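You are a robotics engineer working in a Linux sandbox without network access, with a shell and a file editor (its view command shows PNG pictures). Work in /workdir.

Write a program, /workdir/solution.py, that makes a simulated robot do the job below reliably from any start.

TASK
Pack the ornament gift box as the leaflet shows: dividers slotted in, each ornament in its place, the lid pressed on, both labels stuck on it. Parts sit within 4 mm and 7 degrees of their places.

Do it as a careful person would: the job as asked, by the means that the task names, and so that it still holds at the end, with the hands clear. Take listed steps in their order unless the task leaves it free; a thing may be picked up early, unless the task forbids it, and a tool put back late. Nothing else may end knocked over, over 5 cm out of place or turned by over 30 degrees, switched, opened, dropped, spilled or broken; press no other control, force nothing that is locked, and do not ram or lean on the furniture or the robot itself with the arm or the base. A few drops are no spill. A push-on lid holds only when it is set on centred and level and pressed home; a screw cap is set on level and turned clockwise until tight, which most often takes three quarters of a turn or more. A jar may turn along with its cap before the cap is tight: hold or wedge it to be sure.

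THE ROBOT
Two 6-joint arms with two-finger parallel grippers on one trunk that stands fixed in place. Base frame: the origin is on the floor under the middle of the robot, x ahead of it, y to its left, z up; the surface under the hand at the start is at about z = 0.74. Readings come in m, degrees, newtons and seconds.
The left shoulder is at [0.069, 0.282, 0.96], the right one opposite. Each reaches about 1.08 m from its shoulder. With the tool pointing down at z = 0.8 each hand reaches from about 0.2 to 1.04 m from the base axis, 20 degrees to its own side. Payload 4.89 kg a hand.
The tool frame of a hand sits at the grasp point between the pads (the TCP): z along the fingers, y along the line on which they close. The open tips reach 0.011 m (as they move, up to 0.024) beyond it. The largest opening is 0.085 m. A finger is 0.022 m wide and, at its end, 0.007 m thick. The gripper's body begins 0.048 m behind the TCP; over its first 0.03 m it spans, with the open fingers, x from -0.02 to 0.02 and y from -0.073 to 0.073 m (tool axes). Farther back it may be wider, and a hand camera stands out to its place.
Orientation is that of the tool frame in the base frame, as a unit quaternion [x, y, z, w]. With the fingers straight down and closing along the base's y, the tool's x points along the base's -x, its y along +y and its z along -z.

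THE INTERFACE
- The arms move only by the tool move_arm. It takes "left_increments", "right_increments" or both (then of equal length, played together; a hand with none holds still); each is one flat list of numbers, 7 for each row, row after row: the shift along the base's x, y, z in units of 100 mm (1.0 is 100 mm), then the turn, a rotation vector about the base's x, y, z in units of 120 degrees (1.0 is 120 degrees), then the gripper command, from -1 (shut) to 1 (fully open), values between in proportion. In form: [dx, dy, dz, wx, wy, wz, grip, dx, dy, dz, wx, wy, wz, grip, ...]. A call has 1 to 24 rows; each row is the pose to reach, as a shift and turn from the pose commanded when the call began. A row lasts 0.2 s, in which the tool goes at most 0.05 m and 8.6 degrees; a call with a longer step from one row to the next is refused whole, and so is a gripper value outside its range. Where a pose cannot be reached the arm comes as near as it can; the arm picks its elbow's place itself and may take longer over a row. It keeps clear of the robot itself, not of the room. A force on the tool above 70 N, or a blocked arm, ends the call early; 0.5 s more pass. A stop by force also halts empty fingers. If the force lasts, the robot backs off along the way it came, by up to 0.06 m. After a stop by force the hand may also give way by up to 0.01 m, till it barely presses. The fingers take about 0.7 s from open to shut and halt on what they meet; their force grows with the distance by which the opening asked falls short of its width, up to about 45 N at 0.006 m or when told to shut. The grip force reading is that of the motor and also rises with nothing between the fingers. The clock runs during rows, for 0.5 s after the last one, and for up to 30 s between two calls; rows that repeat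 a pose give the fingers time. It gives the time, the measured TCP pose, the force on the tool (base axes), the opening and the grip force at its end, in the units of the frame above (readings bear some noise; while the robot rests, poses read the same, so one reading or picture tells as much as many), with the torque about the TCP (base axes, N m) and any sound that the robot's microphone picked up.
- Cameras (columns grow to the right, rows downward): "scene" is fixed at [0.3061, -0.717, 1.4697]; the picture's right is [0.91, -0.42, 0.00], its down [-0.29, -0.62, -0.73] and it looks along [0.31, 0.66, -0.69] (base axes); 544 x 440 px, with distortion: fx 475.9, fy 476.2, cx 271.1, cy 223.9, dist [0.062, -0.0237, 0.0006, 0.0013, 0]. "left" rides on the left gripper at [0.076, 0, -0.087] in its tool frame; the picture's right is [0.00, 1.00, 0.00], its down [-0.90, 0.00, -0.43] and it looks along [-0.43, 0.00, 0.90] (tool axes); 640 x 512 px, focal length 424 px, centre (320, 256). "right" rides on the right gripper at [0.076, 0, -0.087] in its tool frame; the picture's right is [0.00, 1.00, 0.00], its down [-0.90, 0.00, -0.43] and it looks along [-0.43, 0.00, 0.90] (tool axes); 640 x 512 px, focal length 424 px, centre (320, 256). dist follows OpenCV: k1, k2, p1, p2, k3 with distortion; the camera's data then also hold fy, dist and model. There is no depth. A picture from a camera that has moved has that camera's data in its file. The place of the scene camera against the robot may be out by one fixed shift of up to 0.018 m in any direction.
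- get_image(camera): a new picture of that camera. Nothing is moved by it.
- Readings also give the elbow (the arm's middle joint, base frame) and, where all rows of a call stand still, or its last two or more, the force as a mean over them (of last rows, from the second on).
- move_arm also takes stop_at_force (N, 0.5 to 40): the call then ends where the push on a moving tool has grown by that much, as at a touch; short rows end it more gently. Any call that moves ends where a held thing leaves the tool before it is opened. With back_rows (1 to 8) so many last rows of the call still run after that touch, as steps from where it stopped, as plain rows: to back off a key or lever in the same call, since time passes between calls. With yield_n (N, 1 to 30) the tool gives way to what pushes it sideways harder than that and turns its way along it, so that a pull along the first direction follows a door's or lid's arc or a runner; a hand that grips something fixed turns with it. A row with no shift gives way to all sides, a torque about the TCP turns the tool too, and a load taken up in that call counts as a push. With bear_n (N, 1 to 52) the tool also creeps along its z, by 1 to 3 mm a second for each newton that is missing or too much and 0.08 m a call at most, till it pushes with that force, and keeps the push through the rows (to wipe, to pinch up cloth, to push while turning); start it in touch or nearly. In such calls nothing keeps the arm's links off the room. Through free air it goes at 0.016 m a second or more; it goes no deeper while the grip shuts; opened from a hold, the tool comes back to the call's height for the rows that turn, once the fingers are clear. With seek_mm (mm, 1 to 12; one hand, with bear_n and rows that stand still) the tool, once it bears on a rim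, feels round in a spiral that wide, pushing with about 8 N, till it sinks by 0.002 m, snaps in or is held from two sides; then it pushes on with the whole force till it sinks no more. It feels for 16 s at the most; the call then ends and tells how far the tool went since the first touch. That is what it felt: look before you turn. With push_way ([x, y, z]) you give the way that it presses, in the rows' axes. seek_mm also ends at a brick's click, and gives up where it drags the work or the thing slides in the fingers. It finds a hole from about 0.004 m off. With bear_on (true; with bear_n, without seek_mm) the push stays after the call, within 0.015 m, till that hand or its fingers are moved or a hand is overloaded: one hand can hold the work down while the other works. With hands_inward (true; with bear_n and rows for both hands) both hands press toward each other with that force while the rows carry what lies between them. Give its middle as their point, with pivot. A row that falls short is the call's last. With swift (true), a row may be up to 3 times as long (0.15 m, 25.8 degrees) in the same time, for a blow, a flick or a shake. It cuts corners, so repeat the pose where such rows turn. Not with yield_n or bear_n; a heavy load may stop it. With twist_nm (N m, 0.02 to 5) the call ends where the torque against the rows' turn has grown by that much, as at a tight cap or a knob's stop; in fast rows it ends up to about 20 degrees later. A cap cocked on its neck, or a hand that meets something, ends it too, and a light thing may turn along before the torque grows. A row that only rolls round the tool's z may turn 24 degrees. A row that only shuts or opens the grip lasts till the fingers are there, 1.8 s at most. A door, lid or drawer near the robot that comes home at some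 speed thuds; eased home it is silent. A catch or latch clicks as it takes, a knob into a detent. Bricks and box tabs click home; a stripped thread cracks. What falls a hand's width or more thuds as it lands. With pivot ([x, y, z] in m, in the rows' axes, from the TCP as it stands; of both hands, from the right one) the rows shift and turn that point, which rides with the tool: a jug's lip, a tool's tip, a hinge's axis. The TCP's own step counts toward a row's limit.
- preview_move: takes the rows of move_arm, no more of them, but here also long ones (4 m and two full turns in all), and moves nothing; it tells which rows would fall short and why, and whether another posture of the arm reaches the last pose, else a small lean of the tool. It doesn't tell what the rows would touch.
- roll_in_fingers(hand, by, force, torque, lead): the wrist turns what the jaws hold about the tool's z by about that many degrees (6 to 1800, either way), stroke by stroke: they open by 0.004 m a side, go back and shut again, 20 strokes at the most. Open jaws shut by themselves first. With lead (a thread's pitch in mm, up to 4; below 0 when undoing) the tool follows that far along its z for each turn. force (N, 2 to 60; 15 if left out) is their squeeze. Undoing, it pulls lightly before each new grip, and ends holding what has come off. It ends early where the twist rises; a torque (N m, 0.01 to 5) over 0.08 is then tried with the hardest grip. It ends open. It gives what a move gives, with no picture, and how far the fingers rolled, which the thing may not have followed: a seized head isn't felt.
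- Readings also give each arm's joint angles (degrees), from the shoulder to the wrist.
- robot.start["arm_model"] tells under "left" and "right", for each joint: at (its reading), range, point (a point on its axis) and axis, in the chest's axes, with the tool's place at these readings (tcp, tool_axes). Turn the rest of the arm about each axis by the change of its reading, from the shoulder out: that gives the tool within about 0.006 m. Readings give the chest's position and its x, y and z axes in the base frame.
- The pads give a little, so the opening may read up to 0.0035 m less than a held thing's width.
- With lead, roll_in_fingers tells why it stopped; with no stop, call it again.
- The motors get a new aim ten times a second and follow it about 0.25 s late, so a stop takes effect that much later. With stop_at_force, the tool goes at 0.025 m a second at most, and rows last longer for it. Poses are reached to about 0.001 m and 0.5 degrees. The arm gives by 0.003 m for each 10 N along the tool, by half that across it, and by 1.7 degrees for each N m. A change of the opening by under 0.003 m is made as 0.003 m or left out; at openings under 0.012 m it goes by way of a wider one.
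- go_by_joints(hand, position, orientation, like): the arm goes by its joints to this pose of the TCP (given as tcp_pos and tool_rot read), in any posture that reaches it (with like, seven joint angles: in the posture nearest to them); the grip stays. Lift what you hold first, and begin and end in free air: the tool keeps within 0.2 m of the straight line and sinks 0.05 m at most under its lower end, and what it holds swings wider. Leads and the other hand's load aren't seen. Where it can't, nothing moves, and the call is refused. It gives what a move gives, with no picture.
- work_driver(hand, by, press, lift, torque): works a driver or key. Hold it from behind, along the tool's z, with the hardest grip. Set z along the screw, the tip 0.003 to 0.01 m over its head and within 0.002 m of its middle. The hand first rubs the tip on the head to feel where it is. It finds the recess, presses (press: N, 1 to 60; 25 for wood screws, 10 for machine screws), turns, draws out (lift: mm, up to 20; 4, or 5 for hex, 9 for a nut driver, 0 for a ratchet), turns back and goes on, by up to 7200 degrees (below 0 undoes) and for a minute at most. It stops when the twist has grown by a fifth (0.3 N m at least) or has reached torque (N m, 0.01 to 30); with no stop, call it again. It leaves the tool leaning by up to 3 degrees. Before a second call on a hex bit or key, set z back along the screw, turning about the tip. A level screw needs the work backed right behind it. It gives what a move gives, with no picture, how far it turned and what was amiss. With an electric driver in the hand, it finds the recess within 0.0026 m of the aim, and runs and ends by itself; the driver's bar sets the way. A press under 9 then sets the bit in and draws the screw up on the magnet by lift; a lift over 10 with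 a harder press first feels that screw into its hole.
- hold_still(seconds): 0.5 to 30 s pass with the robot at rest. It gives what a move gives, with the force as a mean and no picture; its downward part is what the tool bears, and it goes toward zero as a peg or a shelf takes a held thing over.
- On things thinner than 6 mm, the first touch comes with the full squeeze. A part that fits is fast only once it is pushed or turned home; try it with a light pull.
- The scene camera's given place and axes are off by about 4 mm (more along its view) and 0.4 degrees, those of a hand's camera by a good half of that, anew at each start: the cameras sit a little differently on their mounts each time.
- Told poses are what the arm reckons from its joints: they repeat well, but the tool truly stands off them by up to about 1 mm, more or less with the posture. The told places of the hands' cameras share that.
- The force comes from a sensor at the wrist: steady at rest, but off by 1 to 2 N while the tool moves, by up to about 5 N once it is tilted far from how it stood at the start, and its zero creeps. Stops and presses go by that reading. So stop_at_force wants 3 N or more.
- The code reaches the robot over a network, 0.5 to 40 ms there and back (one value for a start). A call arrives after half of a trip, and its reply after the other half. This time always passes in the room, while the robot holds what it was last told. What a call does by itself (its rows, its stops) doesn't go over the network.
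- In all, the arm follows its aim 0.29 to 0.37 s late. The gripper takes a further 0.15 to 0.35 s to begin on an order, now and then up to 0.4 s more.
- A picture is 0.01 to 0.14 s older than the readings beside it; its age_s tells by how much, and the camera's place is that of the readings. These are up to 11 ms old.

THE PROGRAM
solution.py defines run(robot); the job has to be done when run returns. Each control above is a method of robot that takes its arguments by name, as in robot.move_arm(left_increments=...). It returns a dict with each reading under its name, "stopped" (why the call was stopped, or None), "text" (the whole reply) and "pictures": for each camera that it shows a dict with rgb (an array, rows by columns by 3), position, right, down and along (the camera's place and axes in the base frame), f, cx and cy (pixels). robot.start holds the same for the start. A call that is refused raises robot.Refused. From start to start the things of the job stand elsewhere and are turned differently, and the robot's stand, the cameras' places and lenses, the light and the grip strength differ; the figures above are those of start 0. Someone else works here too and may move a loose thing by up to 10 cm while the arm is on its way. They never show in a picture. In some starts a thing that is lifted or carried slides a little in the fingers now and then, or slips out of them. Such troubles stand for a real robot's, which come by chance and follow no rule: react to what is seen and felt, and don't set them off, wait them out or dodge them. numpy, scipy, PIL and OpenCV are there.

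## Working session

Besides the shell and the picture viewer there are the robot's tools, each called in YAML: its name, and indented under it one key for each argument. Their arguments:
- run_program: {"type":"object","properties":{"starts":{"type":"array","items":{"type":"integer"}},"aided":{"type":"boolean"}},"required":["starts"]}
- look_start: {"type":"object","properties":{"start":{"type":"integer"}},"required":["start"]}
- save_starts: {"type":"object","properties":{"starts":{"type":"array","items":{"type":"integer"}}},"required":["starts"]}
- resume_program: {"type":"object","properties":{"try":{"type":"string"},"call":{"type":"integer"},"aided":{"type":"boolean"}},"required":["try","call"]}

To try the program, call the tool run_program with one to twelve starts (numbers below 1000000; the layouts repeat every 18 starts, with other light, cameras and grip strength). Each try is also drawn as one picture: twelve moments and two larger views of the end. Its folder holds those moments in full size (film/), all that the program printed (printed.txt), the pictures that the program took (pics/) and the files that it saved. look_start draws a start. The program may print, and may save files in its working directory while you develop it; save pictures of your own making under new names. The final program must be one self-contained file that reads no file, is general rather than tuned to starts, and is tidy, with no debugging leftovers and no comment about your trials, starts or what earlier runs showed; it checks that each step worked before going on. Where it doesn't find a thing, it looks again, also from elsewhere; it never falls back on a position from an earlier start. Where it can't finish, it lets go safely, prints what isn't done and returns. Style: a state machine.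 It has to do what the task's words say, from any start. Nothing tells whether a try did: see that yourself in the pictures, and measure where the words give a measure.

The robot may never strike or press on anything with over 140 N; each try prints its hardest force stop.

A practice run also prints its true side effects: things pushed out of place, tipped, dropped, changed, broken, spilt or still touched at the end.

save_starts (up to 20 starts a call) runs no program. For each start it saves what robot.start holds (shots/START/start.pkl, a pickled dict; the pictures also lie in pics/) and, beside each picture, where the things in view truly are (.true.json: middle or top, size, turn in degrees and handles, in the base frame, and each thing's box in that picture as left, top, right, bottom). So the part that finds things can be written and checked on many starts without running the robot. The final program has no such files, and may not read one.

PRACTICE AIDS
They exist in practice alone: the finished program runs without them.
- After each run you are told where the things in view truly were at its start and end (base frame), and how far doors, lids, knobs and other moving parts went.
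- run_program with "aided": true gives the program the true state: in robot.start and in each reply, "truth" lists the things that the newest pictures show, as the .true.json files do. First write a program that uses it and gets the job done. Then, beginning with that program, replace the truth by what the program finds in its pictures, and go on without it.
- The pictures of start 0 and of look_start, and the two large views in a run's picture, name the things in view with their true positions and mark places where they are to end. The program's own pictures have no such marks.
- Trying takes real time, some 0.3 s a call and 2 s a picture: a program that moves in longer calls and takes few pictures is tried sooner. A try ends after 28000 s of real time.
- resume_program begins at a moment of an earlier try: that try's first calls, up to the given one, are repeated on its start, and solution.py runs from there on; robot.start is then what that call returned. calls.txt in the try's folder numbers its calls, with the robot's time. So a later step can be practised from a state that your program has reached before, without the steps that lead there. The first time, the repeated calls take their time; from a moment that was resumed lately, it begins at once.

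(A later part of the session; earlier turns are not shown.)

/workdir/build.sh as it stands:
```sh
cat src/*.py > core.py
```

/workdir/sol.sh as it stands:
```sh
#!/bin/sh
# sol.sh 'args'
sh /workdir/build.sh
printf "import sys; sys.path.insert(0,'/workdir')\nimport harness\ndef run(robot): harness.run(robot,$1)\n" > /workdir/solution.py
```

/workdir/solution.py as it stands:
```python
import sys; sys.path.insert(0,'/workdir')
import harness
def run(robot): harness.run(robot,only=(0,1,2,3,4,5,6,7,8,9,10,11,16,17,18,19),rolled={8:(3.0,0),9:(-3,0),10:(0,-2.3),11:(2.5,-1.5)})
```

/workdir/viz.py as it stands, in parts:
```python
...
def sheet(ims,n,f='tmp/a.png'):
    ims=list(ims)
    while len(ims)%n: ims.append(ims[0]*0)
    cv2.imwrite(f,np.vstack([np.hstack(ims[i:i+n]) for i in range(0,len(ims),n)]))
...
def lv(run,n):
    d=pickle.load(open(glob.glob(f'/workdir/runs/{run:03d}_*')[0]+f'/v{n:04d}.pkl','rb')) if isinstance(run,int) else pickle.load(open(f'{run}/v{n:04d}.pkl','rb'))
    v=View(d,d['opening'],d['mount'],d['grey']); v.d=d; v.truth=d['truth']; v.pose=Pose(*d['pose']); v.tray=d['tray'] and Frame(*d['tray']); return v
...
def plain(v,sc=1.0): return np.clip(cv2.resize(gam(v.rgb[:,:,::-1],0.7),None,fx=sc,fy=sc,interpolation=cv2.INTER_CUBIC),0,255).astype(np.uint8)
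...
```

run_program:
  starts: [118,119,120,121,122]
  aided: true

```text
start 118: the program ran to its end; ended at 685 s after 352 calls; force stops 0; side effects: none; picture: runs/107_start118/film.png
truly, at the start (base frame, m): large kraft tray middle [0.525, -0.004, 0.762], turned 124.0 degrees; long divider middle [0.814, 0.046, 0.764], turned -111.0 degrees; short divider middle [0.846, 0.034, 0.764], turned -111.0 degrees; short divider middle [0.878, 0.022, 0.764], turned -111.0 degrees; red bauble middle [0.514, 0.184, 0.76], turned -7.0 degrees; red bauble middle [0.738, -0.014, 0.76], turned 80.0 degrees; gold bauble middle [0.907, 0.21, 0.764], turned -176.0 degrees; gold bauble middle [0.729, 0.133, 0.76], turned 116.0 degrees; red yarn ball middle [0.849, 0.233, 0.76], turned 60.0 degrees; red yarn ball middle [1.006, 0.402, 0.756], turned 176.0 degrees; gilded pine cone middle [0.773, 0.37, 0.759], turned 180.0 degrees; gilded pine cone middle [0.773, 0.25, 0.759], turned 0.0 degrees; berry sprig middle [0.775, 0.462, 0.757], turned -170.0 degrees; cinnamon bundle middle [0.624, 0.433, 0.756], turned -2.0 degrees; berry sprig middle [1.003, 0.325, 0.754], turned -111.0 degrees; cinnamon bundle middle [0.926, 0.47, 0.752], turned -163.0 degrees
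truly, at the end (base frame, m): large kraft tray middle [0.526, -0.006, 0.762], turned 124.0 degrees; long divider middle [0.526, -0.006, 0.762], turned -56.0 degrees; short divider middle [0.495, 0.042, 0.762], turned -147.0 degrees; short divider middle [0.558, -0.054, 0.762], turned -146.0 degrees; red bauble middle [0.427, 0.033, 0.763], turned -87.0 degrees; red bauble middle [0.623, -0.045, 0.763], turned 177.0 degrees; gold bauble middle [0.522, -0.109, 0.763], turned 147.0 degrees; gold bauble middle [0.529, 0.101, 0.763], turned 45.0 degrees; red yarn ball middle [0.501, 0.079, 0.76], turned 15.0 degrees; red yarn ball middle [0.553, -0.089, 0.76], turned 84.0 degrees; gilded pine cone middle [0.592, -0.061, 0.76], turned 32.0 degrees; gilded pine cone middle [0.46, 0.051, 0.76], turned -145.0 degrees; berry sprig middle [0.775, 0.462, 0.757], turned -170.0 degrees; cinnamon bundle middle [0.624, 0.433, 0.756], turned -2.0 degrees; berry sprig middle [1.003, 0.325, 0.754], turned -111.0 degrees; cinnamon bundle middle [0.926, 0.47, 0.752], turned -163.0 degrees
The box is packed.
calls 352 pics 73 t 684.5

start 119: the program ran to its end; ended at 728 s after 365 calls; force stops 0; side effects: none; picture: runs/107_start119/film.png
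truly, at the start (base frame, m): large kraft tray middle [0.426, -0.063, 0.762], turned 175.0 degrees; long divider middle [0.667, -0.069, 0.764], turned -70.0 degrees; short divider middle [0.699, -0.058, 0.764], turned -70.0 degrees; short divider middle [0.731, -0.046, 0.764], turned -70.0 degrees; red bauble middle [0.413, 0.112, 0.76], turned -166.0 degrees; red bauble middle [0.532, 0.163, 0.764], turned -172.0 degrees; gold bauble middle [0.514, 0.446, 0.76], turned -75.0 degrees; gold bauble middle [0.353, 0.32, 0.76], turned 82.0 degrees; red yarn ball middle [0.532, 0.071, 0.756], turned 90.0 degrees; red yarn ball middle [0.354, 0.173, 0.756], turned -77.0 degrees; gilded pine cone middle [0.623, 0.32, 0.759], turned 180.0 degrees; gilded pine cone middle [0.623, 0.2, 0.759], turned 0.0 degrees; berry sprig middle [0.678, 0.324, 0.758], turned 0.0 degrees; cinnamon bundle middle [0.764, 0.305, 0.756], turned -137.0 degrees; berry sprig middle [0.622, 0.07, 0.754], turned -92.0 degrees; cinnamon bundle middle [0.742, 0.162, 0.756], turned 122.0 degrees
truly, at the end (base frame, m): large kraft tray middle [0.423, -0.064, 0.762], turned 174.0 degrees; long divider middle [0.423, -0.063, 0.762], turned 174.0 degrees; short divider middle [0.366, -0.058, 0.762], turned -96.0 degrees; short divider middle [0.48, -0.069, 0.762], turned -96.0 degrees; red bauble middle [0.517, -0.012, 0.763], turned 24.0 degrees; gold bauble middle [0.5, -0.132, 0.763], turned -107.0 degrees; gold bauble middle [0.346, 0.005, 0.764], turned 82.0 degrees; red yarn ball middle [0.341, -0.03, 0.76], turned 110.0 degrees; red yarn ball middle [0.504, -0.097, 0.76], turned -36.0 degrees; gilded pine cone middle [0.508, -0.047, 0.76], turned 83.0 degrees; berry sprig middle [0.622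, 0.07, 0.754], turned -92.0 degrees; cinnamon bundle middle [0.742, 0.162, 0.756], turned 122.0 degrees; striped price label middle [0.45, -0.254, 0.78], turned 7.0 degrees; plain caution label middle [0.457, -0.318, 0.78], turned 7.0 degrees; clear rosette lid middle [0.668, -0.33, 0.766], turned -98.0 degrees; label dispenser middle [0.478, -0.283, 0.76], turned -83.0 degrees
The box is packed.
calls 365 pics 75 t 728.1

start 120: the program ran to its end; ended at 694 s after 351 calls; force stops 0; side effects: none; picture: runs/107_start120/film.png
truly, at the start (base frame, m): large kraft tray middle [0.553, -0.073, 0.762], turned 82.0 degrees; long divider middle [0.753, -0.077, 0.764], turned -57.0 degrees; short divider middle [0.781, -0.059, 0.764], turned -57.0 degrees; short divider middle [0.81, -0.04, 0.764], turned -57.0 degrees; red bauble middle [0.799, 0.216, 0.764], turned -15.0 degrees; red bauble middle [0.663, 0.16, 0.764], turned -114.0 degrees; gold bauble middle [0.689, 0.097, 0.76], turned 99.0 degrees; red yarn ball middle [0.627, 0.083, 0.756], turned -54.0 degrees; red yarn ball middle [0.512, 0.086, 0.756], turned 105.0 degrees; gilded pine cone middle [0.723, 0.32, 0.759], turned 180.0 degrees; gilded pine cone middle [0.723, 0.2, 0.759], turned 0.0 degrees; berry sprig middle [0.821, 0.439, 0.754], turned -106.0 degrees; cinnamon bundle middle [0.933, 0.231, 0.752], turned -3.0 degrees; berry sprig middle [0.815, 0.142, 0.758], turned 103.0 degrees; cinnamon bundle middle [0.953, 0.317, 0.752], turned 2.0 degrees; striped price label middle [0.511, -0.253, 0.78], turned 8.0 degrees
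truly, at the end (base frame, m): large kraft tray middle [0.556, -0.067, 0.762], turned 82.0 degrees; long divider middle [0.556, -0.066, 0.762], turned 82.0 degrees; short divider middle [0.564, -0.009, 0.762], turned -8.0 degrees; short divider middle [0.548, -0.123, 0.762], turned -9.0 degrees; red bauble middle [0.603, -0.162, 0.763], turned -147.0 degrees; red bauble middle [0.509, 0.026, 0.763], turned 157.0 degrees; gold bauble middle [0.484, -0.142, 0.763], turned 119.0 degrees; gold bauble middle [0.629, 0.011, 0.763], turned -3.0 degrees; red yarn ball middle [0.52, -0.147, 0.76], turned -121.0 degrees; red yarn ball middle [0.593, 0.012, 0.76], turned 84.0 degrees; gilded pine cone middle [0.569, -0.154, 0.76], turned -9.0 degrees; berry sprig middle [0.821, 0.439, 0.754], turned -106.0 degrees; cinnamon bundle middle [0.933, 0.231, 0.752], turned -3.0 degrees; berry sprig middle [0.815, 0.142, 0.758], turned 103.0 degrees; cinnamon bundle middle [0.953, 0.317, 0.752], turned 2.0 degrees; striped price label middle [0.511, -0.253, 0.78], turned 8.0 degrees
The box is packed.
calls 351 pics 72 t 693.6

start 121: the program ran to its end; ended at 689 s after 361 calls; force stops 0; side effects: none; picture: runs/107_start121/film.png
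truly, at the start (base frame, m): large kraft tray middle [0.621, 0.005, 0.762], turned 77.0 degrees; long divider middle [0.78, 0.03, 0.764], turned -106.0 degrees; short divider middle [0.813, 0.02, 0.764], turned -106.0 degrees; short divider middle [0.846, 0.011, 0.764], turned -106.0 degrees; red bauble middle [0.659, 0.482, 0.764], turned 12.0 degrees; red bauble middle [0.482, 0.218, 0.76], turned -92.0 degrees; gold bauble middle [0.718, 0.179, 0.76], turned -129.0 degrees; gold bauble middle [0.736, 0.472, 0.764], turned -173.0 degrees; red yarn ball middle [0.573, 0.517, 0.756], turned 41.0 degrees; red yarn ball middle [0.635, 0.344, 0.76], turned -179.0 degrees; gilded pine cone middle [0.773, 0.42, 0.759], turned 180.0 degrees; gilded pine cone middle [0.773, 0.3, 0.759], turned 0.0 degrees; berry sprig middle [0.615, 0.176, 0.754], turned 77.0 degrees; cinnamon bundle middle [0.953, 0.466, 0.754], turned -21.0 degrees; berry sprig middle [0.869, 0.265, 0.758], turned 57.0 degrees; cinnamon bundle middle [0.982, 0.365, 0.752], turned -119.0 degrees
truly, at the end (base frame, m): large kraft tray middle [0.621, 0.004, 0.762], turned 76.0 degrees; long divider middle [0.622, 0.005, 0.762], turned -104.0 degrees; short divider middle [0.635, 0.061, 0.762], turned 166.0 degrees; short divider middle [0.608, -0.051, 0.762], turned 167.0 degrees; red bauble middle [0.659, -0.094, 0.763], turned 91.0 degrees; red bauble middle [0.584, 0.101, 0.763], turned -174.0 degrees; gold bauble middle [0.7, 0.076, 0.763], turned 23.0 degrees; gold bauble middle [0.543, -0.063, 0.763], turned 86.0 degrees; red yarn ball middle [0.577, -0.071, 0.76], turned -75.0 degrees; red yarn ball middle [0.664, 0.08, 0.76], turned 71.0 degrees; gilded pine cone middle [0.625, -0.083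, 0.76], turned -15.0 degrees; gilded pine cone middle [0.616, 0.092, 0.76], turned 168.0 degrees; berry sprig middle [0.615, 0.176, 0.754], turned 77.0 degrees; cinnamon bundle middle [0.953, 0.466, 0.754], turned -21.0 degrees; berry sprig middle [0.869, 0.265, 0.758], turned 57.0 degrees; cinnamon bundle middle [0.982, 0.365, 0.752], turned -119.0 degrees
The box is packed.
calls 361 pics 79 t 689.4

start 122: the program ran to its end; ended at 735 s after 375 calls; force stops 0; side effects: none; picture: runs/107_start122/film.png
truly, at the start (base frame, m): large kraft tray middle [0.606, -0.061, 0.762], turned 110.0 degrees; long divider middle [0.848, -0.025, 0.764], turned -90.0 degrees; short divider middle [0.882, -0.025, 0.764], turned -90.0 degrees; short divider middle [0.916, -0.025, 0.764], turned -90.0 degrees; red bauble middle [0.422, 0.11, 0.76], turned -156.0 degrees; red bauble middle [0.691, 0.168, 0.764], turned 8.0 degrees; gold bauble middle [0.886, 0.089, 0.76], turned -74.0 degrees; gold bauble middle [0.641, 0.144, 0.764], turned -85.0 degrees; red yarn ball middle [0.638, 0.444, 0.756], turned 102.0 degrees; red yarn ball middle [0.53, 0.136, 0.756], turned -120.0 degrees; gilded pine cone middle [0.775, 0.319, 0.759], turned -178.0 degrees; gilded pine cone middle [0.779, 0.199, 0.759], turned 2.0 degrees; berry sprig middle [0.501, 0.316, 0.754], turned -98.0 degrees; cinnamon bundle middle [0.932, 0.36, 0.755], turned -24.0 degrees; berry sprig middle [0.793, 0.1, 0.757], turned 23.0 degrees; cinnamon bundle middle [0.892, 0.223, 0.756], turned -92.0 degrees
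truly, at the end (base frame, m): large kraft tray middle [0.605, -0.063, 0.762], turned 110.0 degrees; long divider middle [0.605, -0.063, 0.762], turned -70.0 degrees; short divider middle [0.586, -0.009, 0.762], turned -160.0 degrees; short divider middle [0.624, -0.117, 0.762], turned -160.0 degrees; red bauble middle [0.691, -0.125, 0.763], turned -20.0 degrees; red bauble middle [0.52, -0.002, 0.763], turned -88.0 degrees; gold bauble middle [0.576, -0.162, 0.763], turned -172.0 degrees; gold bauble middle [0.634, 0.04, 0.763], turned -160.0 degrees; red yarn ball middle [0.61, -0.15, 0.76], turned -18.0 degrees; red yarn ball middle [0.601, 0.025, 0.76], turned -162.0 degrees; gilded pine cone middle [0.656, -0.134, 0.76], turned 18.0 degrees; gilded pine cone middle [0.555, 0.009, 0.76], turned -159.0 degrees; cinnamon bundle middle [0.932, 0.36, 0.755], turned -24.0 degrees; berry sprig middle [0.793, 0.1, 0.757], turned 23.0 degrees; cinnamon bundle middle [0.892, 0.223, 0.756], turned -92.0 degrees; striped price label middle [0.613, -0.281, 0.78], turned 19.0 degrees
The box is packed.
calls 375 pics 76 t 734.6
```

```bash
cd /workdir && for s in 118 119 120 121 122; do echo "== $s"; sed -n '/^#16/,$p' runs/107_start$s/log.txt | grep -v 'find>\|correct>' | sed 's/cpu [0-9]* //; s/trayerr \[[^]]*\]//; s/ straightening the//' | cut -c1-130; done
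```

```text
== 118
#16 first gold bauble  @334 t=640
   check>done @337 seen 1.0 0.0 TRUE [ 1.7  0.2  0.  59. ] back [0. 0. 0.] 
#17 second gold bauble  @337 t=649
   check>done @340 seen 2.8 0.0 TRUE [-2.1 -1.3  0.  39. ] back [ 0.8 -0.1  0. ] 
#18 first red bauble  @340 t=656
   check>correct @342 TRUE [-2.6 -3.6  0.  51. ] back [3.5 2.8 0. ] ROLL 
   check>done @349 seen 0.9 0.0 TRUE [ 1.3 -0.3  0.  63. ] back [-0.5 -0.2  0. ] 
#19 second red bauble  @349 t=676
   check>done @351 seen 1.8 0.0 TRUE [ 0.1 -1.8  0.  59. ] back [-0.1 -0.1  0. ] 
The box is packed.
calls 352 pics 73 t 684.5
== 119
#16 first gold bauble  @325 t=620
   check>correct @329 TRUE [-10.1  -3.2   0.   11. ] back [ 8.8 -1.1  0. ] ROLL 
   check>done @335 seen 1.5 0.0 TRUE [-1.9 -1.   0.  13. ] back [ 0.8 -0.3  0. ] 
#17 second gold bauble  @335 t=647
   check>correct @338 TRUE [-4.2 -1.5  0.  40. ] back [ 1.7 -0.4  0. ] ROLL 
   check>done @346 seen 2.3 0.0 TRUE [-2.4 -1.5  0.  45. ] back [0.3 0.1 0. ] 
#18 first red bauble  @346 t=680
   check>correct @348 TRUE [-1.3 -4.4  0.  50. ] back [0.8 1.4 0. ] ROLL 
   check>done @356 seen 2.2 0.0 TRUE [-0.3 -3.3  0.  51. ] back [0.2 0.1 0. ] 
#19 second red bauble  @356 t=705
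   check>correct @358 TRUE [ 3.5 -1.9  0.  58. ] back [-1.1  1.8  0. ] ROLL 
   check>done @364 seen 2.0 0.0 TRUE [ 2.3  0.1  0.  56. ] back [-0.4 -0.7  0. ] 
The box is packed.
calls 365 pics 75 t 728.1
== 120
#16 first gold bauble  @324 t=628
   check>done @326 seen 1.5 0.0 TRUE [ 1.5  0.1  0.  60. ] back [ 0.  -0.1  0. ] 
#17 second gold bauble  @326 t=631
   check>correct @328 TRUE [-3.7 -1.2  0.  39. ] back [ 2.  -0.7  0. ] ROLL 
   check>done @338 seen 1.8 0.0 TRUE [-1.5 -0.5  0.  46. ] back [-0.2  0.1  0. ] 
#18 first red bauble  @338 t=662
   check>correct @340 TRUE [-0.1 -3.7  0.  51. ] back [0.4 1.9 0. ] ROLL 
   check>done @347 seen 1.4 0.0 TRUE [-0.4 -1.7  0.  53. ] back [-0.4 -0.5  0. ] 
#19 second red bauble  @347 t=683
   check>done @349 seen 1.9 0.0 TRUE [ 1.6 -1.4  0.  58. ] back [0.  0.2 0. ] 
The box is packed.
calls 351 pics 72 t 693.6
== 121
#16 first gold bauble  @334 t=623
   check>done @336 seen 2.7 0.0 TRUE [ 2.5 -1.1  0.  59. ] back [-0.7 -0.1  0. ] 
#17 second gold bauble  @336 t=625
   check>correct @338 TRUE [-3.5 -0.8  0.  39. ] back [ 1.1 -0.2  0. ] ROLL 
   check>done @345 seen 2.1 0.0 TRUE [-2.6 -1.1  0.  42. ] back [0.2 0.3 0. ] 
#18 first red bauble  @345 t=648
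   check>done @347 seen 2.5 0.0 TRUE [-0.3 -2.6  0.  50. ] back [0.4 0.3 0. ] 
#19 second red bauble  @347 t=651
   check>correct @349 TRUE [ 2.  -3.3  0.  59. ] back [-0.4  1.3  0. ] ROLL 
   check>done @360 seen 2.0 0.0 TRUE [ 0.6 -1.6  0.  57. ] back [-0.3 -0.1  0. ] 
The box is packed.
calls 361 pics 79 t 689.4
== 122
#16 first gold bauble  @342 t=653
   check>done @345 seen 1.1 0.0 TRUE [ 1.5  0.5  0.  59. ] back [ 0.3 -0.2  0. ] 
#17 second gold bauble  @345 t=662
   check>correct @347 TRUE [-3.2 -1.3  0.  38. ] back [ 1.2 -1.   0. ] ROLL 
   check>done @353 seen 1.8 0.0 TRUE [-2.2 -1.   0.  42. ] back [-0.1  0.2  0. ] 
#18 first red bauble  @353 t=678
   check>correct @356 TRUE [-0.2 -2.8  0.  51. ] back [0.5 1.  0. ] ROLL 
   check>done @363 seen 1.2 0.0 TRUE [ 0.2 -1.9  0.  52. ] back [-0.5 -0.7  0. ] 
#19 second red bauble  @363 t=702
   check>correct @365 TRUE [ 2.9 -2.8  0.  59. ] back [-1.4  1.4  0. ] ROLL 
   check>done @374 seen 2.4 0.0 TRUE [ 1.5 -1.3  0.  55. ] back [-0.4  0.2  0. ] 
The box is packed.
calls 375 pics 76 t 734.6
```

```bash
cd /workdir && sed -n '/^#8 /,/^#10 /p' runs/107_start119/log.txt | cut -c1-150; awk '/first gold bauble find/{f=1} /second gold bauble find/{f=0} f' runs/107_start119/moves.txt | head -40 | cut -c1-170
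```

```text
#8 the first gold bauble  @232 t=453
   find>pick @234 cpu 0
   pick>set_aside @242 cpu 3 left lean 0 yaw 1 open 51 w 34.7 ASIDE
   set_aside>find @247 cpu 0
   find>pick @251 cpu 0
   pick>place @260 cpu 0 right lean 40 yaw 153 open 51 w 34.7 
   place>check @267 cpu 0 trayerr [ 0.   0.  -0.2]
   check>done @269 cpu 0 err [-8.9 -2.2  0. ] seen 9.2 0.0 trayerr [-0.3 -0.2 -0.2] TRUE [-8.8 -2.9  0. ] tilt 11
#9 the second gold bauble  @269 t=527
   find>pick @272 cpu 0
   pick>place @280 cpu 0 left lean 39 yaw 31 open 51 w 34.7 
   place>check @286 cpu 0 trayerr [-0.7  0.3  0.2]
   check>done @288 cpu 0 err [ 3.9 -0.8  0. ] seen 3.9 0.0 trayerr [-0.8  0.3  0.1] TRUE [ 2.5 -0.5  0. ] tilt 40
#10 the first red bauble  @288 t=560
-- the first gold bauble find
233 l t457 [376.8 310.5 867.4] F [-1.   1.1 -0.3] T [ -90. -100.   30.] w 84.8 rows 14 stop None 
-- the first gold bauble pick
235 l t462 [354.4 319.1 828. ] F [-0.4  0.3  0. ] T [  0. -30. -10.] w 84.8 rows 9 stop None 
237 l t464 [354.4 319.  828.1] F [-0.2  0.1  0.6] T [ 30.   0. -20.] w 50.8 rows 2 stop None 
238 l t465 [354.8 318.8 811.3] F [-0.5  0.2  0.9] T [  0. -80.   0.] w 50.8 rows 1 stop None 
239 l t467 [354.9 318.9 775.7] F [-0.2  0.2  1.1] T [ 10. -20.  10.] w 50.8 rows 9 stop 6 
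240 l t468 [354.8 318.9 775.8] F [-0.2  0.   1. ] T [ 40. -20. -10.] w 34.7 rows 2 stop None 
241 l t470 [354.9 318.9 775.8] F [-0.5  0.1  0.6] T [ 30. -70. -10.] w 34.7 rows 2 stop None 
242 l t471 [354.3 318.9 836.1] F [-0.3  0.2  0.5] T [ 10. -30. -30.] w 34.7 rows 5 stop None 
-- the first gold bauble set_aside
243 l t476 [ 347.4 -102.3  879.8] F [-1.2  1.3  0.2] T [-150. -150.    0.] w 34.7 rows 22 stop None 
244 l t479 [ 345.4 -222.4  809.7] F [-0.5  1.3  0.4] T [-120.  -70.   30.] w 34.7 rows 9 stop None 
245 l t481 [ 345.4 -222.4  775.1] F [-0.8  0.4  0.3] T [ 50. -50. -20.] w 34.7 rows 9 stop 4 
246 l t483 [ 345.4 -222.4  775.1] F [-0.7  0.5 -0.1] T [  0. -60. -10.] w 41.6 rows 2 stop None 
247 l t484 [ 359.9 -227.3  822.7] F [-1.   0.7 -0.4] T [ -30. -110.  -30.] w 41.6 rows 5 stop None 
-- the first gold bauble find
248 l t489 [ 389.3  200.9 1028.3] F [-0.7 -0.5  0.8] T [ 130. -110.    0.] w 41.6 rows 22 stop None 
249 l t492 [ 399.6  350.2 1080.1] F [ 0.1 -0.8  0.2] T [160. -10. -20.] w 41.6 rows 9 stop None 
250 r t496 [ 364.1 -217.7  867.9] F [-0.2  0.   0.7] T [  0. -20.  20.] w 84.8 rows 12 stop None 
-- the first gold bauble pick
252 r t501 [ 305.2 -195.9  846.1] F [1.2 0.4 0.5] T [ 10. 170. -70.] w 84.8 rows 22 stop None 
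253 r t502 [ 305.1 -195.6  811.6] F [1.  0.  0.5] T [ 40. 170. -20.] w 84.8 rows 3 stop None 
255 r t504 [ 305.1 -195.6  811.6] F [1.2 0.3 0.7] T [ 20. 190. -50.] w 50.8 rows 2 stop None 
256 r t505 [ 313.1 -201.2  797. ] F [1.3 0.5 0.8] T [  0. 200. -70.] w 50.8 rows 1 stop None 
257 r t508 [ 332.  -214.   770.5] F [1.  0.2 0.1] T [  0. 130. -50.] w 50.8 rows 9 stop 6 
258 r t509 [ 331.9 -214.   770.6] F [1.  0.5 0.2] T [-30. 140. -60.] w 34.7 rows 2 stop None 
259 r t510 [ 331.9 -214.   770.6] F [0.6 0.2 0.2] T [ 10. 100. -30.] w 34.7 rows 2 stop None 
260 r t512 [ 299.9 -191.9  816. ] F [ 1.4  0.2 -0.3] T [-40. 140. -90.] w 34.7 rows 5 stop None 
-- the first gold bauble place
261 r t517 [339.2 -12.4 879.8] F [-0.4 -0.1 -0.1] T [ 10. -60.  20.] w 34.7 rows 22 stop None 
262 r t519 [343.4   4.8 860.3] F [-0.2  0.2  0.6] T [-20. -20.  30.] w 34.7 rows 5 stop None 
264 r t520 [342.5   6.  829. ] F [-0.1 -0.4  0.3] T [ 70. -10.  20.] w 34.7 rows 1 stop None 
265 r t522 [342.9   6.4 807.8] F [ 0.  -0.1  0.1] T [30. 20. 30.] w 34.7 rows 6 stop 4 
266 r t523 [342.9   6.4 807.8] F [ 0.  -0.3 -0.1] T [50.  0. 30.] w 37.6 rows 2 stop None 
267 r t525 [342.7   6.2 823.5] F [-0.4 -0.1 -0.3] T [ 30. -50.  10.] w 37.6 rows 3 stop None 
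-- the first gold bauble check
268 r t527 [388.9 -16.9 901.5] F [-0.8 -0.7  0.4] T [ 80. -90. -40.] w 85.1 rows 8 stop None 
-- straightening the first gold bauble find
-- straightening the first gold bauble check
```

```bash
cd /workdir && cat > t_119.py <<'E'
from viz import *
ims=[]
for n in (234,236,251,254,263,269,329,335):
    v=lv('runs/107_start119',n); im=plain(v,.62); cv2.putText(im,str(n),(5,20),0,.6,(0,255,0),2); ims.append(im)
    print(n,[(x['centre'],x['tilt'],x['yaw']) for x in v.truth if 'gold bauble' in x['name']])
sheet(ims,4)
E
python3 t_119.py
```

```text
234 [([0.514, 0.446, 0.76], 0, -75.0), ([0.353, 0.32, 0.76], 0, 82.0)]
236 [([0.514, 0.446, 0.76], 0, -75.0), ([0.353, 0.32, 0.76], 0, 82.0)]
251 [([0.514, 0.446, 0.76], 0, -75.0), ([0.342, -0.221, 0.76], 18, -119.0)]
254 [([0.514, 0.446, 0.76], 0, -75.0), ([0.342, -0.221, 0.76], 18, -119.0)]
263 [([0.514, 0.446, 0.76], 0, -75.0), ([0.34, 0.005, 0.844], 58, 82.0)]
269 [([0.514, 0.446, 0.76], 0, -75.0), ([0.354, 0.003, 0.764], 11, 82.0)]
329 [([0.498, -0.132, 0.763], 40, -108.0), ([0.354, 0.003, 0.764], 11, 82.0)]
335 [([0.498, -0.132, 0.763], 40, -108.0), ([0.346, 0.005, 0.764], 13, 82.0)]
```

View /workdir/tmp/a.png

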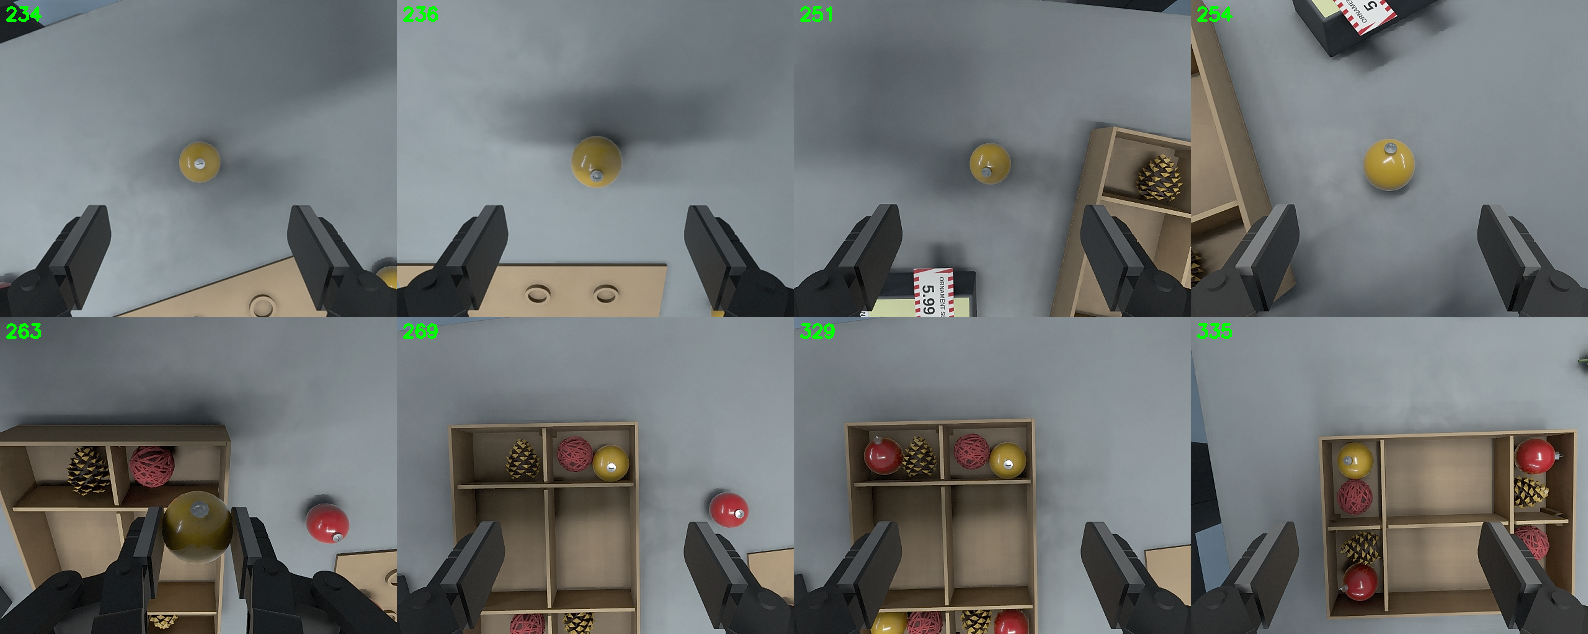

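```bash
cd /workdir && sh sol.sh "only=(0,1,2,3,4,5,6,7,8,9,10,11,16,17,18,19),dropo=(8,9,10,11),at=(0.55,0.92)"
```

```text
(no output)
```

run_program:
  starts: [123,124,128,129,130,132]
  aided: true

```text
start 123: the program ran to its end; ended at 1270 s after 658 calls; force stops 0; side effects: none; picture: runs/108_start123/film.png
truly, at the start (base frame, m): large kraft tray middle [0.439, -0.077, 0.762], turned -38.0 degrees; long divider middle [0.659, -0.115, 0.764], turned -108.0 degrees; short divider middle [0.691, -0.126, 0.764], turned -108.0 degrees; short divider middle [0.724, -0.136, 0.764], turned -108.0 degrees; red bauble middle [0.832, 0.32, 0.76], turned -126.0 degrees; red bauble middle [0.717, 0.253, 0.764], turned -145.0 degrees; gold bauble middle [0.642, 0.077, 0.76], turned 90.0 degrees; gold bauble middle [0.475, 0.136, 0.764], turned 177.0 degrees; red yarn ball middle [0.422, 0.118, 0.756], turned -95.0 degrees; red yarn ball middle [0.494, 0.358, 0.76], turned -119.0 degrees; gilded pine cone middle [0.623, 0.32, 0.759], turned 180.0 degrees; gilded pine cone middle [0.623, 0.2, 0.759], turned 0.0 degrees; berry sprig middle [0.679, 0.396, 0.757], turned -125.0 degrees; cinnamon bundle middle [0.832, 0.26, 0.752], turned -177.0 degrees; berry sprig middle [0.3, 0.274, 0.754], turned -3.0 degrees; cinnamon bundle middle [0.682, 0.15, 0.756], turned 5.0 degrees
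truly, at the end (base frame, m): large kraft tray middle [0.592, 0.129, 0.781], turned 104.0 degrees; long divider middle [0.592, 0.128, 0.781], turned -76.0 degrees; short divider middle [0.606, 0.072, 0.779], turned 18.0 degrees; short divider middle [0.578, 0.184, 0.782], turned 12.0 degrees; red bauble middle [0.34, -0.248, 0.759], turned 162.0 degrees; red bauble middle [0.36, -0.276, 0.756], turned 42.0 degrees; gold bauble middle [0.518, 0.189, 0.772], turned -166.0 degrees; gold bauble middle [0.554, 0.031, 0.768], turned -55.0 degrees; red yarn ball middle [0.587, 0.034, 0.771], turned 8.0 degrees; red yarn ball middle [0.593, 0.206, 0.785], turned -65.0 degrees; gilded pine cone middle [0.547, 0.199, 0.774], turned -168.0 degrees; gilded pine cone middle [0.63, 0.046, 0.777], turned -52.0 degrees; berry sprig middle [0.659, 0.405, 0.757], turned -133.0 degrees; cinnamon bundle middle [0.832, 0.26, 0.752], turned -177.0 degrees; berry sprig middle [0.3, 0.274, 0.754], turned -3.0 degrees; cinnamon bundle middle [0.683, 0.167, 0.756], turned 3.0 degrees
Not done: the second gold bauble (test drop 0.82); the first red bauble (the left arm fell short); the second red bauble (the tray is not to be seen); straightening the first gold bauble (the tray is not to be seen)
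calls 658 pics 167 t 1270.2

start 124: the program ran to its end; ended at 918 s after 476 calls; force stops 0; side effects: none; picture: runs/108_start124/film.png
truly, at the start (base frame, m): large kraft tray middle [0.394, 0.053, 0.762], turned -7.0 degrees; long divider middle [0.697, 0.093, 0.764], turned -89.0 degrees; short divider middle [0.731, 0.094, 0.764], turned -89.0 degrees; short divider middle [0.765, 0.095, 0.764], turned -89.0 degrees; red bauble middle [0.53, 0.471, 0.764], turned 17.0 degrees; red bauble middle [0.605, 0.204, 0.76], turned -4.0 degrees; gold bauble middle [0.622, 0.507, 0.76], turned 92.0 degrees; gold bauble middle [0.415, 0.396, 0.76], turned 83.0 degrees; red yarn ball middle [0.377, 0.518, 0.756], turned -66.0 degrees; red yarn ball middle [0.407, 0.261, 0.756], turned -101.0 degrees; gilded pine cone middle [0.628, 0.427, 0.759], turned -179.0 degrees; gilded pine cone middle [0.63, 0.307, 0.759], turned 1.0 degrees; berry sprig middle [0.606, 0.049, 0.754], turned 46.0 degrees; cinnamon bundle middle [0.761, 0.515, 0.755], turned -151.0 degrees; berry sprig middle [0.741, 0.345, 0.758], turned 12.0 degrees; cinnamon bundle middle [0.879, 0.399, 0.752], turned -89.0 degrees
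truly, at the end (base frame, m): large kraft tray middle [0.394, 0.051, 0.762], turned -6.0 degrees; long divider middle [0.394, 0.051, 0.762], turned -6.0 degrees; short divider middle [0.337, 0.058, 0.762], turned -97.0 degrees; short divider middle [0.451, 0.045, 0.762], turned -96.0 degrees; red bauble middle [0.487, 0.102, 0.763], turned -179.0 degrees; red bauble middle [0.302, 0.001, 0.764], turned 174.0 degrees; gold bauble middle [0.316, 0.12, 0.763], turned 63.0 degrees; red yarn ball middle [0.473, 0.017, 0.76], turned -84.0 degrees; red yarn ball middle [0.313, 0.085, 0.76], turned -77.0 degrees; gilded pine cone middle [0.479, 0.066, 0.76], turned 82.0 degrees; gilded pine cone middle [0.307, 0.035, 0.76], turned -95.0 degrees; cinnamon bundle middle [0.879, 0.399, 0.752], turned -89.0 degrees; striped price label middle [0.486, -0.176, 0.78], turned 9.0 degrees; plain caution label middle [0.496, -0.24, 0.78], turned 9.0 degrees; clear rosette lid middle [0.679, -0.174, 0.766], turned -95.0 degrees; stock card middle [0.621, 0.367, 0.744], turned -89.0 degrees
The box is packed.
calls 476 pics 104 t 917.8

start 128: the program ran to its end; ended at 921 s after 502 calls; force stops 0; side effects: gb gold0 on the floor; picture: runs/108_start128/film.png
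truly, at the start (base frame, m): large kraft tray middle [0.46, 0.019, 0.762], turned 175.0 degrees; long divider middle [0.673, -0.016, 0.764], turned -73.0 degrees; short divider middle [0.705, -0.006, 0.764], turned -73.0 degrees; short divider middle [0.738, 0.003, 0.764], turned -73.0 degrees; red bauble middle [0.395, 0.298, 0.76], turned -24.0 degrees; red bauble middle [0.645, 0.492, 0.756], turned 125.0 degrees; gold bauble middle [0.338, 0.161, 0.76], turned -31.0 degrees; gold bauble middle [0.508, 0.212, 0.764], turned 23.0 degrees; red yarn ball middle [0.727, 0.388, 0.76], turned 85.0 degrees; red yarn ball middle [0.717, 0.463, 0.756], turned 27.0 degrees; gilded pine cone middle [0.623, 0.37, 0.759], turned 180.0 degrees; gilded pine cone middle [0.623, 0.25, 0.759], turned 0.0 degrees; berry sprig middle [0.812, 0.305, 0.754], turned -7.0 degrees; cinnamon bundle middle [0.437, 0.448, 0.752], turned -158.0 degrees; berry sprig middle [0.678, 0.248, 0.758], turned 0.0 degrees; cinnamon bundle middle [0.741, 0.188, 0.756], turned 81.0 degrees
truly, at the end (base frame, m): large kraft tray middle [0.457, 0.018, 0.762], turned 175.0 degrees; long divider middle [0.457, 0.018, 0.762], turned 175.0 degrees; short divider middle [0.4, 0.024, 0.762], turned -95.0 degrees; short divider middle [0.514, 0.013, 0.762], turned -95.0 degrees; red bauble middle [0.547, 0.071, 0.763], turned -37.0 degrees; red bauble middle [0.365, -0.033, 0.763], turned 54.0 degrees; gold bauble middle [0.378, 0.086, 0.763], turned 58.0 degrees; red yarn ball middle [0.375, 0.051, 0.76], turned 83.0 degrees; red yarn ball middle [0.538, -0.014, 0.76], turned 25.0 degrees; gilded pine cone middle [0.543, 0.035, 0.76], turned 84.0 degrees; gilded pine cone middle [0.371, 0.002,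 0.76], turned -94.0 degrees; berry sprig middle [0.812, 0.305, 0.754], turned -7.0 degrees; cinnamon bundle middle [0.436, 0.448, 0.752], turned -158.0 degrees; berry sprig middle [0.678, 0.248, 0.758], turned 0.0 degrees; cinnamon bundle middle [0.741, 0.188, 0.756], turned 81.0 degrees; striped price label middle [0.479, -0.235, 0.78], turned 13.0 degrees
Not done: the second gold bauble (test drop 0.85)
calls 502 pics 117 t 920.8

start 129: the program ran to its end; ended at 893 s after 478 calls; force stops 0; side effects: none; picture: runs/108_start129/film.png
truly, at the start (base frame, m): large kraft tray middle [0.437, -0.062, 0.762], turned 95.0 degrees; long divider middle [0.659, -0.07, 0.764], turned -90.0 degrees; short divider middle [0.693, -0.07, 0.764], turned -90.0 degrees; short divider middle [0.727, -0.07, 0.764], turned -90.0 degrees; red bauble middle [0.377, 0.151, 0.76], turned 170.0 degrees; red bauble middle [0.598, 0.032, 0.76], turned -106.0 degrees; gold bauble middle [0.73, 0.046, 0.76], turned -179.0 degrees; gold bauble middle [0.74, 0.16, 0.764], turned 3.0 degrees; red yarn ball middle [0.427, 0.336, 0.756], turned -38.0 degrees; red yarn ball middle [0.718, 0.253, 0.76], turned -147.0 degrees; gilded pine cone middle [0.623, 0.32, 0.759], turned 180.0 degrees; gilded pine cone middle [0.623, 0.2, 0.759], turned 0.0 degrees; berry sprig middle [0.654, 0.407, 0.757], turned -150.0 degrees; cinnamon bundle middle [0.79, 0.402, 0.754], turned 58.0 degrees; berry sprig middle [0.524, 0.389, 0.758], turned -22.0 degrees; cinnamon bundle middle [0.876, 0.25, 0.752], turned -34.0 degrees
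truly, at the end (base frame, m): large kraft tray middle [0.434, -0.064, 0.762], turned 94.0 degrees; long divider middle [0.434, -0.064, 0.762], turned -86.0 degrees; short divider middle [0.429, -0.007, 0.762], turned -176.0 degrees; short divider middle [0.438, -0.122, 0.762], turned -175.0 degrees; red bauble middle [0.409, 0.028, 0.789], turned 34.0 degrees; red bauble middle [0.366, 0.018, 0.763], turned -35.0 degrees; gold bauble middle [0.488, 0.029, 0.763], turned -140.0 degrees; gold bauble middle [0.38, -0.155, 0.763], turned 27.0 degrees; red yarn ball middle [0.417, -0.148, 0.76], turned -113.0 degrees; red yarn ball middle [0.453, 0.021, 0.76], turned 142.0 degrees; gilded pine cone middle [0.465, -0.144, 0.76], turned 3.0 degrees; gilded pine cone middle [0.399, 0.019, 0.76], turned -176.0 degrees; striped price label middle [0.478, -0.256, 0.78], turned 27.0 degrees; plain caution label middle [0.507, -0.313, 0.78], turned 27.0 degrees; clear rosette lid middle [0.685, -0.317, 0.766], turned -93.0 degrees; label dispenser middle [0.514, -0.273, 0.76], turned -63.0 degrees
Not done: the second red bauble (test drop 0.59)
calls 478 pics 114 t 893.1

start 130: the program ran to its end; ended at 1072 s after 522 calls; force stops 0; side effects: none; picture: runs/108_start130/film.png
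truly, at the start (base frame, m): large kraft tray middle [0.58, -0.016, 0.762], turned -130.0 degrees; long divider middle [0.894, -0.064, 0.764], turned -90.0 degrees; short divider middle [0.928, -0.064, 0.764], turned -90.0 degrees; short divider middle [0.962, -0.064, 0.764], turned -90.0 degrees; red bauble middle [0.552, 0.286, 0.76], turned 63.0 degrees; red bauble middle [0.726, 0.196, 0.764], turned 8.0 degrees; gold bauble middle [0.784, 0.003, 0.76], turned 159.0 degrees; gold bauble middle [0.81, 0.098, 0.76], turned -7.0 degrees; red yarn ball middle [0.557, 0.189, 0.756], turned -68.0 degrees; red yarn ball middle [0.729, 0.39, 0.76], turned 122.0 degrees; gilded pine cone middle [0.815, 0.37, 0.759], turned 178.0 degrees; gilded pine cone middle [0.811, 0.25, 0.759], turned -2.0 degrees; berry sprig middle [0.638, 0.401, 0.757], turned 46.0 degrees; cinnamon bundle middle [1.117, 0.328, 0.752], turned -97.0 degrees; berry sprig middle [1.03, 0.25, 0.754], turned 27.0 degrees; cinnamon bundle middle [0.913, 0.184, 0.756], turned -153.0 degrees
truly, at the end (base frame, m): large kraft tray middle [0.577, -0.014, 0.762], turned -129.0 degrees; long divider middle [0.577, -0.014, 0.762], turned -129.0 degrees; short divider middle [0.613, 0.03, 0.762], turned 140.0 degrees; short divider middle [0.54, -0.058, 0.762], turned 141.0 degrees; red bauble middle [0.568, -0.12, 0.763], turned 124.0 degrees; red bauble middle [0.584, 0.09, 0.763], turned 38.0 degrees; gold bauble middle [0.676, 0.014, 0.762], turned 159.0 degrees; gold bauble middle [0.662, 0.035, 0.787], turned -139.0 degrees; red yarn ball middle [0.641, 0.036, 0.761], turned 48.0 degrees; red yarn ball middle [0.504, -0.063, 0.76], turned -5.0 degrees; gilded pine cone middle [0.543, -0.094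, 0.76], turned -41.0 degrees; gilded pine cone middle [0.611, 0.066, 0.76], turned 139.0 degrees; berry sprig middle [0.638, 0.401, 0.757], turned 46.0 degrees; cinnamon bundle middle [1.117, 0.328, 0.752], turned -97.0 degrees; berry sprig middle [1.03, 0.25, 0.754], turned 27.0 degrees; cinnamon bundle middle [0.913, 0.184, 0.756], turned -153.0 degrees
Not done: the second gold bauble (test drop 0.64); straightening the first gold bauble (its cap may point the wrong way)
calls 522 pics 121 t 1072.4

start 132: the program ran to its end; ended at 806 s after 445 calls; force stops 0; side effects: none; picture: runs/108_start132/film.png
truly, at the start (base frame, m): large kraft tray middle [0.63, -0.041, 0.762], turned -10.0 degrees; long divider middle [0.838, -0.016, 0.764], turned -90.0 degrees; short divider middle [0.872, -0.016, 0.764], turned -90.0 degrees; short divider middle [0.906, -0.016, 0.764], turned -90.0 degrees; red bauble middle [0.571, 0.378, 0.76], turned 68.0 degrees; red bauble middle [0.657, 0.098, 0.76], turned 83.0 degrees; gold bauble middle [0.706, 0.23, 0.764], turned -105.0 degrees; gold bauble middle [0.502, 0.184, 0.76], turned -94.0 degrees; red yarn ball middle [0.761, 0.09, 0.756], turned -51.0 degrees; red yarn ball middle [0.559, 0.272, 0.756], turned -1.0 degrees; gilded pine cone middle [0.773, 0.32, 0.759], turned 180.0 degrees; gilded pine cone middle [0.773, 0.2, 0.759], turned 0.0 degrees; berry sprig middle [0.858, 0.456, 0.754], turned -62.0 degrees; cinnamon bundle middle [0.842, 0.33, 0.756], turned -92.0 degrees; berry sprig middle [0.828, 0.198, 0.758], turned 0.0 degrees; cinnamon bundle middle [0.993, 0.295, 0.752], turned 132.0 degrees
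truly, at the end (base frame, m): large kraft tray middle [0.628, -0.041, 0.762], turned -11.0 degrees; long divider middle [0.628, -0.041, 0.762], turned 169.0 degrees; short divider middle [0.572, -0.03, 0.762], turned -101.0 degrees; short divider middle [0.684, -0.052, 0.762], turned -101.0 degrees; red bauble middle [0.53, -0.084, 0.763], turned 65.0 degrees; red bauble middle [0.534, -0.038, 0.787], turned 104.0 degrees; gold bauble middle [0.723, -0.042, 0.787], turned -68.0 degrees; gold bauble middle [0.555, 0.035, 0.763], turned -19.0 degrees; red yarn ball middle [0.549, 0.0, 0.76], turned -35.0 degrees; red yarn ball middle [0.704, -0.081, 0.76], turned -1.0 degrees; gilded pine cone middle [0.715, -0.034, 0.759], turned 77.0 degrees; gilded pine cone middle [0.541, -0.05, 0.759], turned -101.0 degrees; berry sprig middle [0.858, 0.456, 0.754], turned -62.0 degrees; cinnamon bundle middle [0.842, 0.33, 0.756], turned -92.0 degrees; berry sprig middle [0.828, 0.198, 0.758], turned 0.0 degrees; cinnamon bundle middle [0.993, 0.295, 0.752], turned 132.0 degrees
Not done: the second gold bauble (test drop 0.84); the second red bauble (it was not found)
calls 445 pics 105 t 806.5
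```

```bash
cd /workdir && sed -n '/^#8 /,$p' runs/108_start123/log.txt | sed 's/cpu [0-9]* *//; s/trayerr \[[^]]*\]//' | cut -c1-170 | head -90
```

```text
#8 the first gold bauble  @232 t=441
   find>pick @234 
      heard 244 thud
the first gold bauble: test drop 0.80
   recover>check @248 
   check>find @248 
   find>pick @250 DROPPED at [ 79.6 -98.4 -24. ] e1.8 t34
   pick>set_aside @258 left lean 22 yaw 60 open 51 w 34.8 ASIDE
   set_aside>find @263 
   find>pick @269 DROPPED at [-36.  199.4 -25. ] e1.2 t41
   pick>place @277 right lean 12 yaw 75 open 51 w 34.8 
   place>check @283 
   check>done @285 err [-0.5  0.5  0. ] seen 0.7 0.0  TRUE [ 1.  -0.4  0. ] tilt 50
#9 the second gold bauble  @285 t=539
   find>pick @287 
the second gold bauble: test drop 0.82
   recover>check @302 
   check>find @302 
   find>search @302 DROPPED at [-81.6 -15.2   7. ] e235.3 t89
   search>find @321 
   find>search @321 DROPPED at [-81.6 -15.2   7. ] e235.3 t89
   search>find @340 
   find>search @340 DROPPED at [-81.6 -15.2   7. ] e235.3 t89
   search>find @359 
   find>search @359 DROPPED at [-81.6 -15.2   7. ] e235.3 t89
#10 the first red bauble  @359 t=659
   find>pick @361 
the first red bauble: test drop 0.88
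   recover>check @375 
   check>find @375 
   find>pick @383 DROPPED at [ 77.2 -40.8   5. ] e29.9 t72
   pick>make_room @383 left lean 48 yaw 31 open 51 w 84.7 
   make_room>find @387 
   find>pick @393 DROPPED at [ 59.8 -43.3  -2. ] e23.2 t67
   pick>set_aside @401 left lean 32 yaw 30 open 43 w 36.6 ASIDE
   set_aside>find @408 
   find>pick @422 DROPPED at [ -31.  -186.8   13. ] e38.3 t91
   pick>find @426 right lean 0 yaw 149 open 51 w 84.7 ASIDE
   find>find @428 DROPPED at [ -31.  -186.8   13. ] e38.3 t91
   find>pick @441 DROPPED at [ -31.  -186.8   13. ] e37.9 t91
the first red bauble: the fingers met something on the way down
   recover>check @450 
   check>find @450 
   find>pick @463 DROPPED at [ -29.3 -184.1   13. ] e37.7 t91
   pick>set_aside @471 right lean 0 yaw 1 open 51 w 34.8 ASIDE
   set_aside>find @475 
   find>pick @481 DROPPED at [-33.3 198.  -27. ] e2.9 t91
   pick>set_aside @489 right lean 0 yaw 30 open 51 w 34.8 ASIDE
   set_aside>find @495 
   find>pick @498 DROPPED at [  29.9 -161.8  -24. ] e1.2 t12
      ! 506 stopped in row 4 (left hand): the held thing left the tool; the commanded pose is now the  w 30.0
the first red bauble: the left arm stopped in row 4 (left hand): the held thing left the tool
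   recover>place @509 
the first red bauble: it has slipped out of the fingers
   recover>check @513 
   check>find @513 
   find>pick @518 DROPPED at [  71.6 -170.3  -28. ] e4.3 t130
   pick>set_aside @526 left lean 12 yaw -0 open 51 w 34.8 ASIDE
the first red bauble: the left arm fell short
   recover>place @531 
   place>set_aside @531 
the first red bauble: the left arm fell short
#11 the second red bauble  @537 t=1034
      heard 538 thud
   find>pick @539 
the second red bauble: test drop 0.91
   recover>check @558 
   check>find @558 
   find>pick @563 DROPPED at [ -74.6 -120.4  -25. ] e1.8 t46
   pick>place @572 right lean 11 yaw -43 open 43 w 34.8 
the second red bauble: the tray is not to be seen
   recover>place @581 
the second red bauble: the tray is not to be seen
   recover>place @590 
the second red bauble: the tray is not to be seen
   recover>place @599 
the second red bauble: the tray is not to be seen
   recover>place @608 
the second red bauble: the tray is not to be seen
#16 straightening the first gold bauble  @622 t=1211
   find>check @622 
straightening the first gold bauble: the tray is not to be seen
   recover>check @628 
straightening the first gold bauble: the tray is not to be seen
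   recover>check @634 
straightening the first gold bauble: the tray is not to be seen
   recover>check @640 
straightening the first gold bauble: the tray is not to be seen
   recover>check @646 
straightening the first gold bauble: the tray is not to be seen
```

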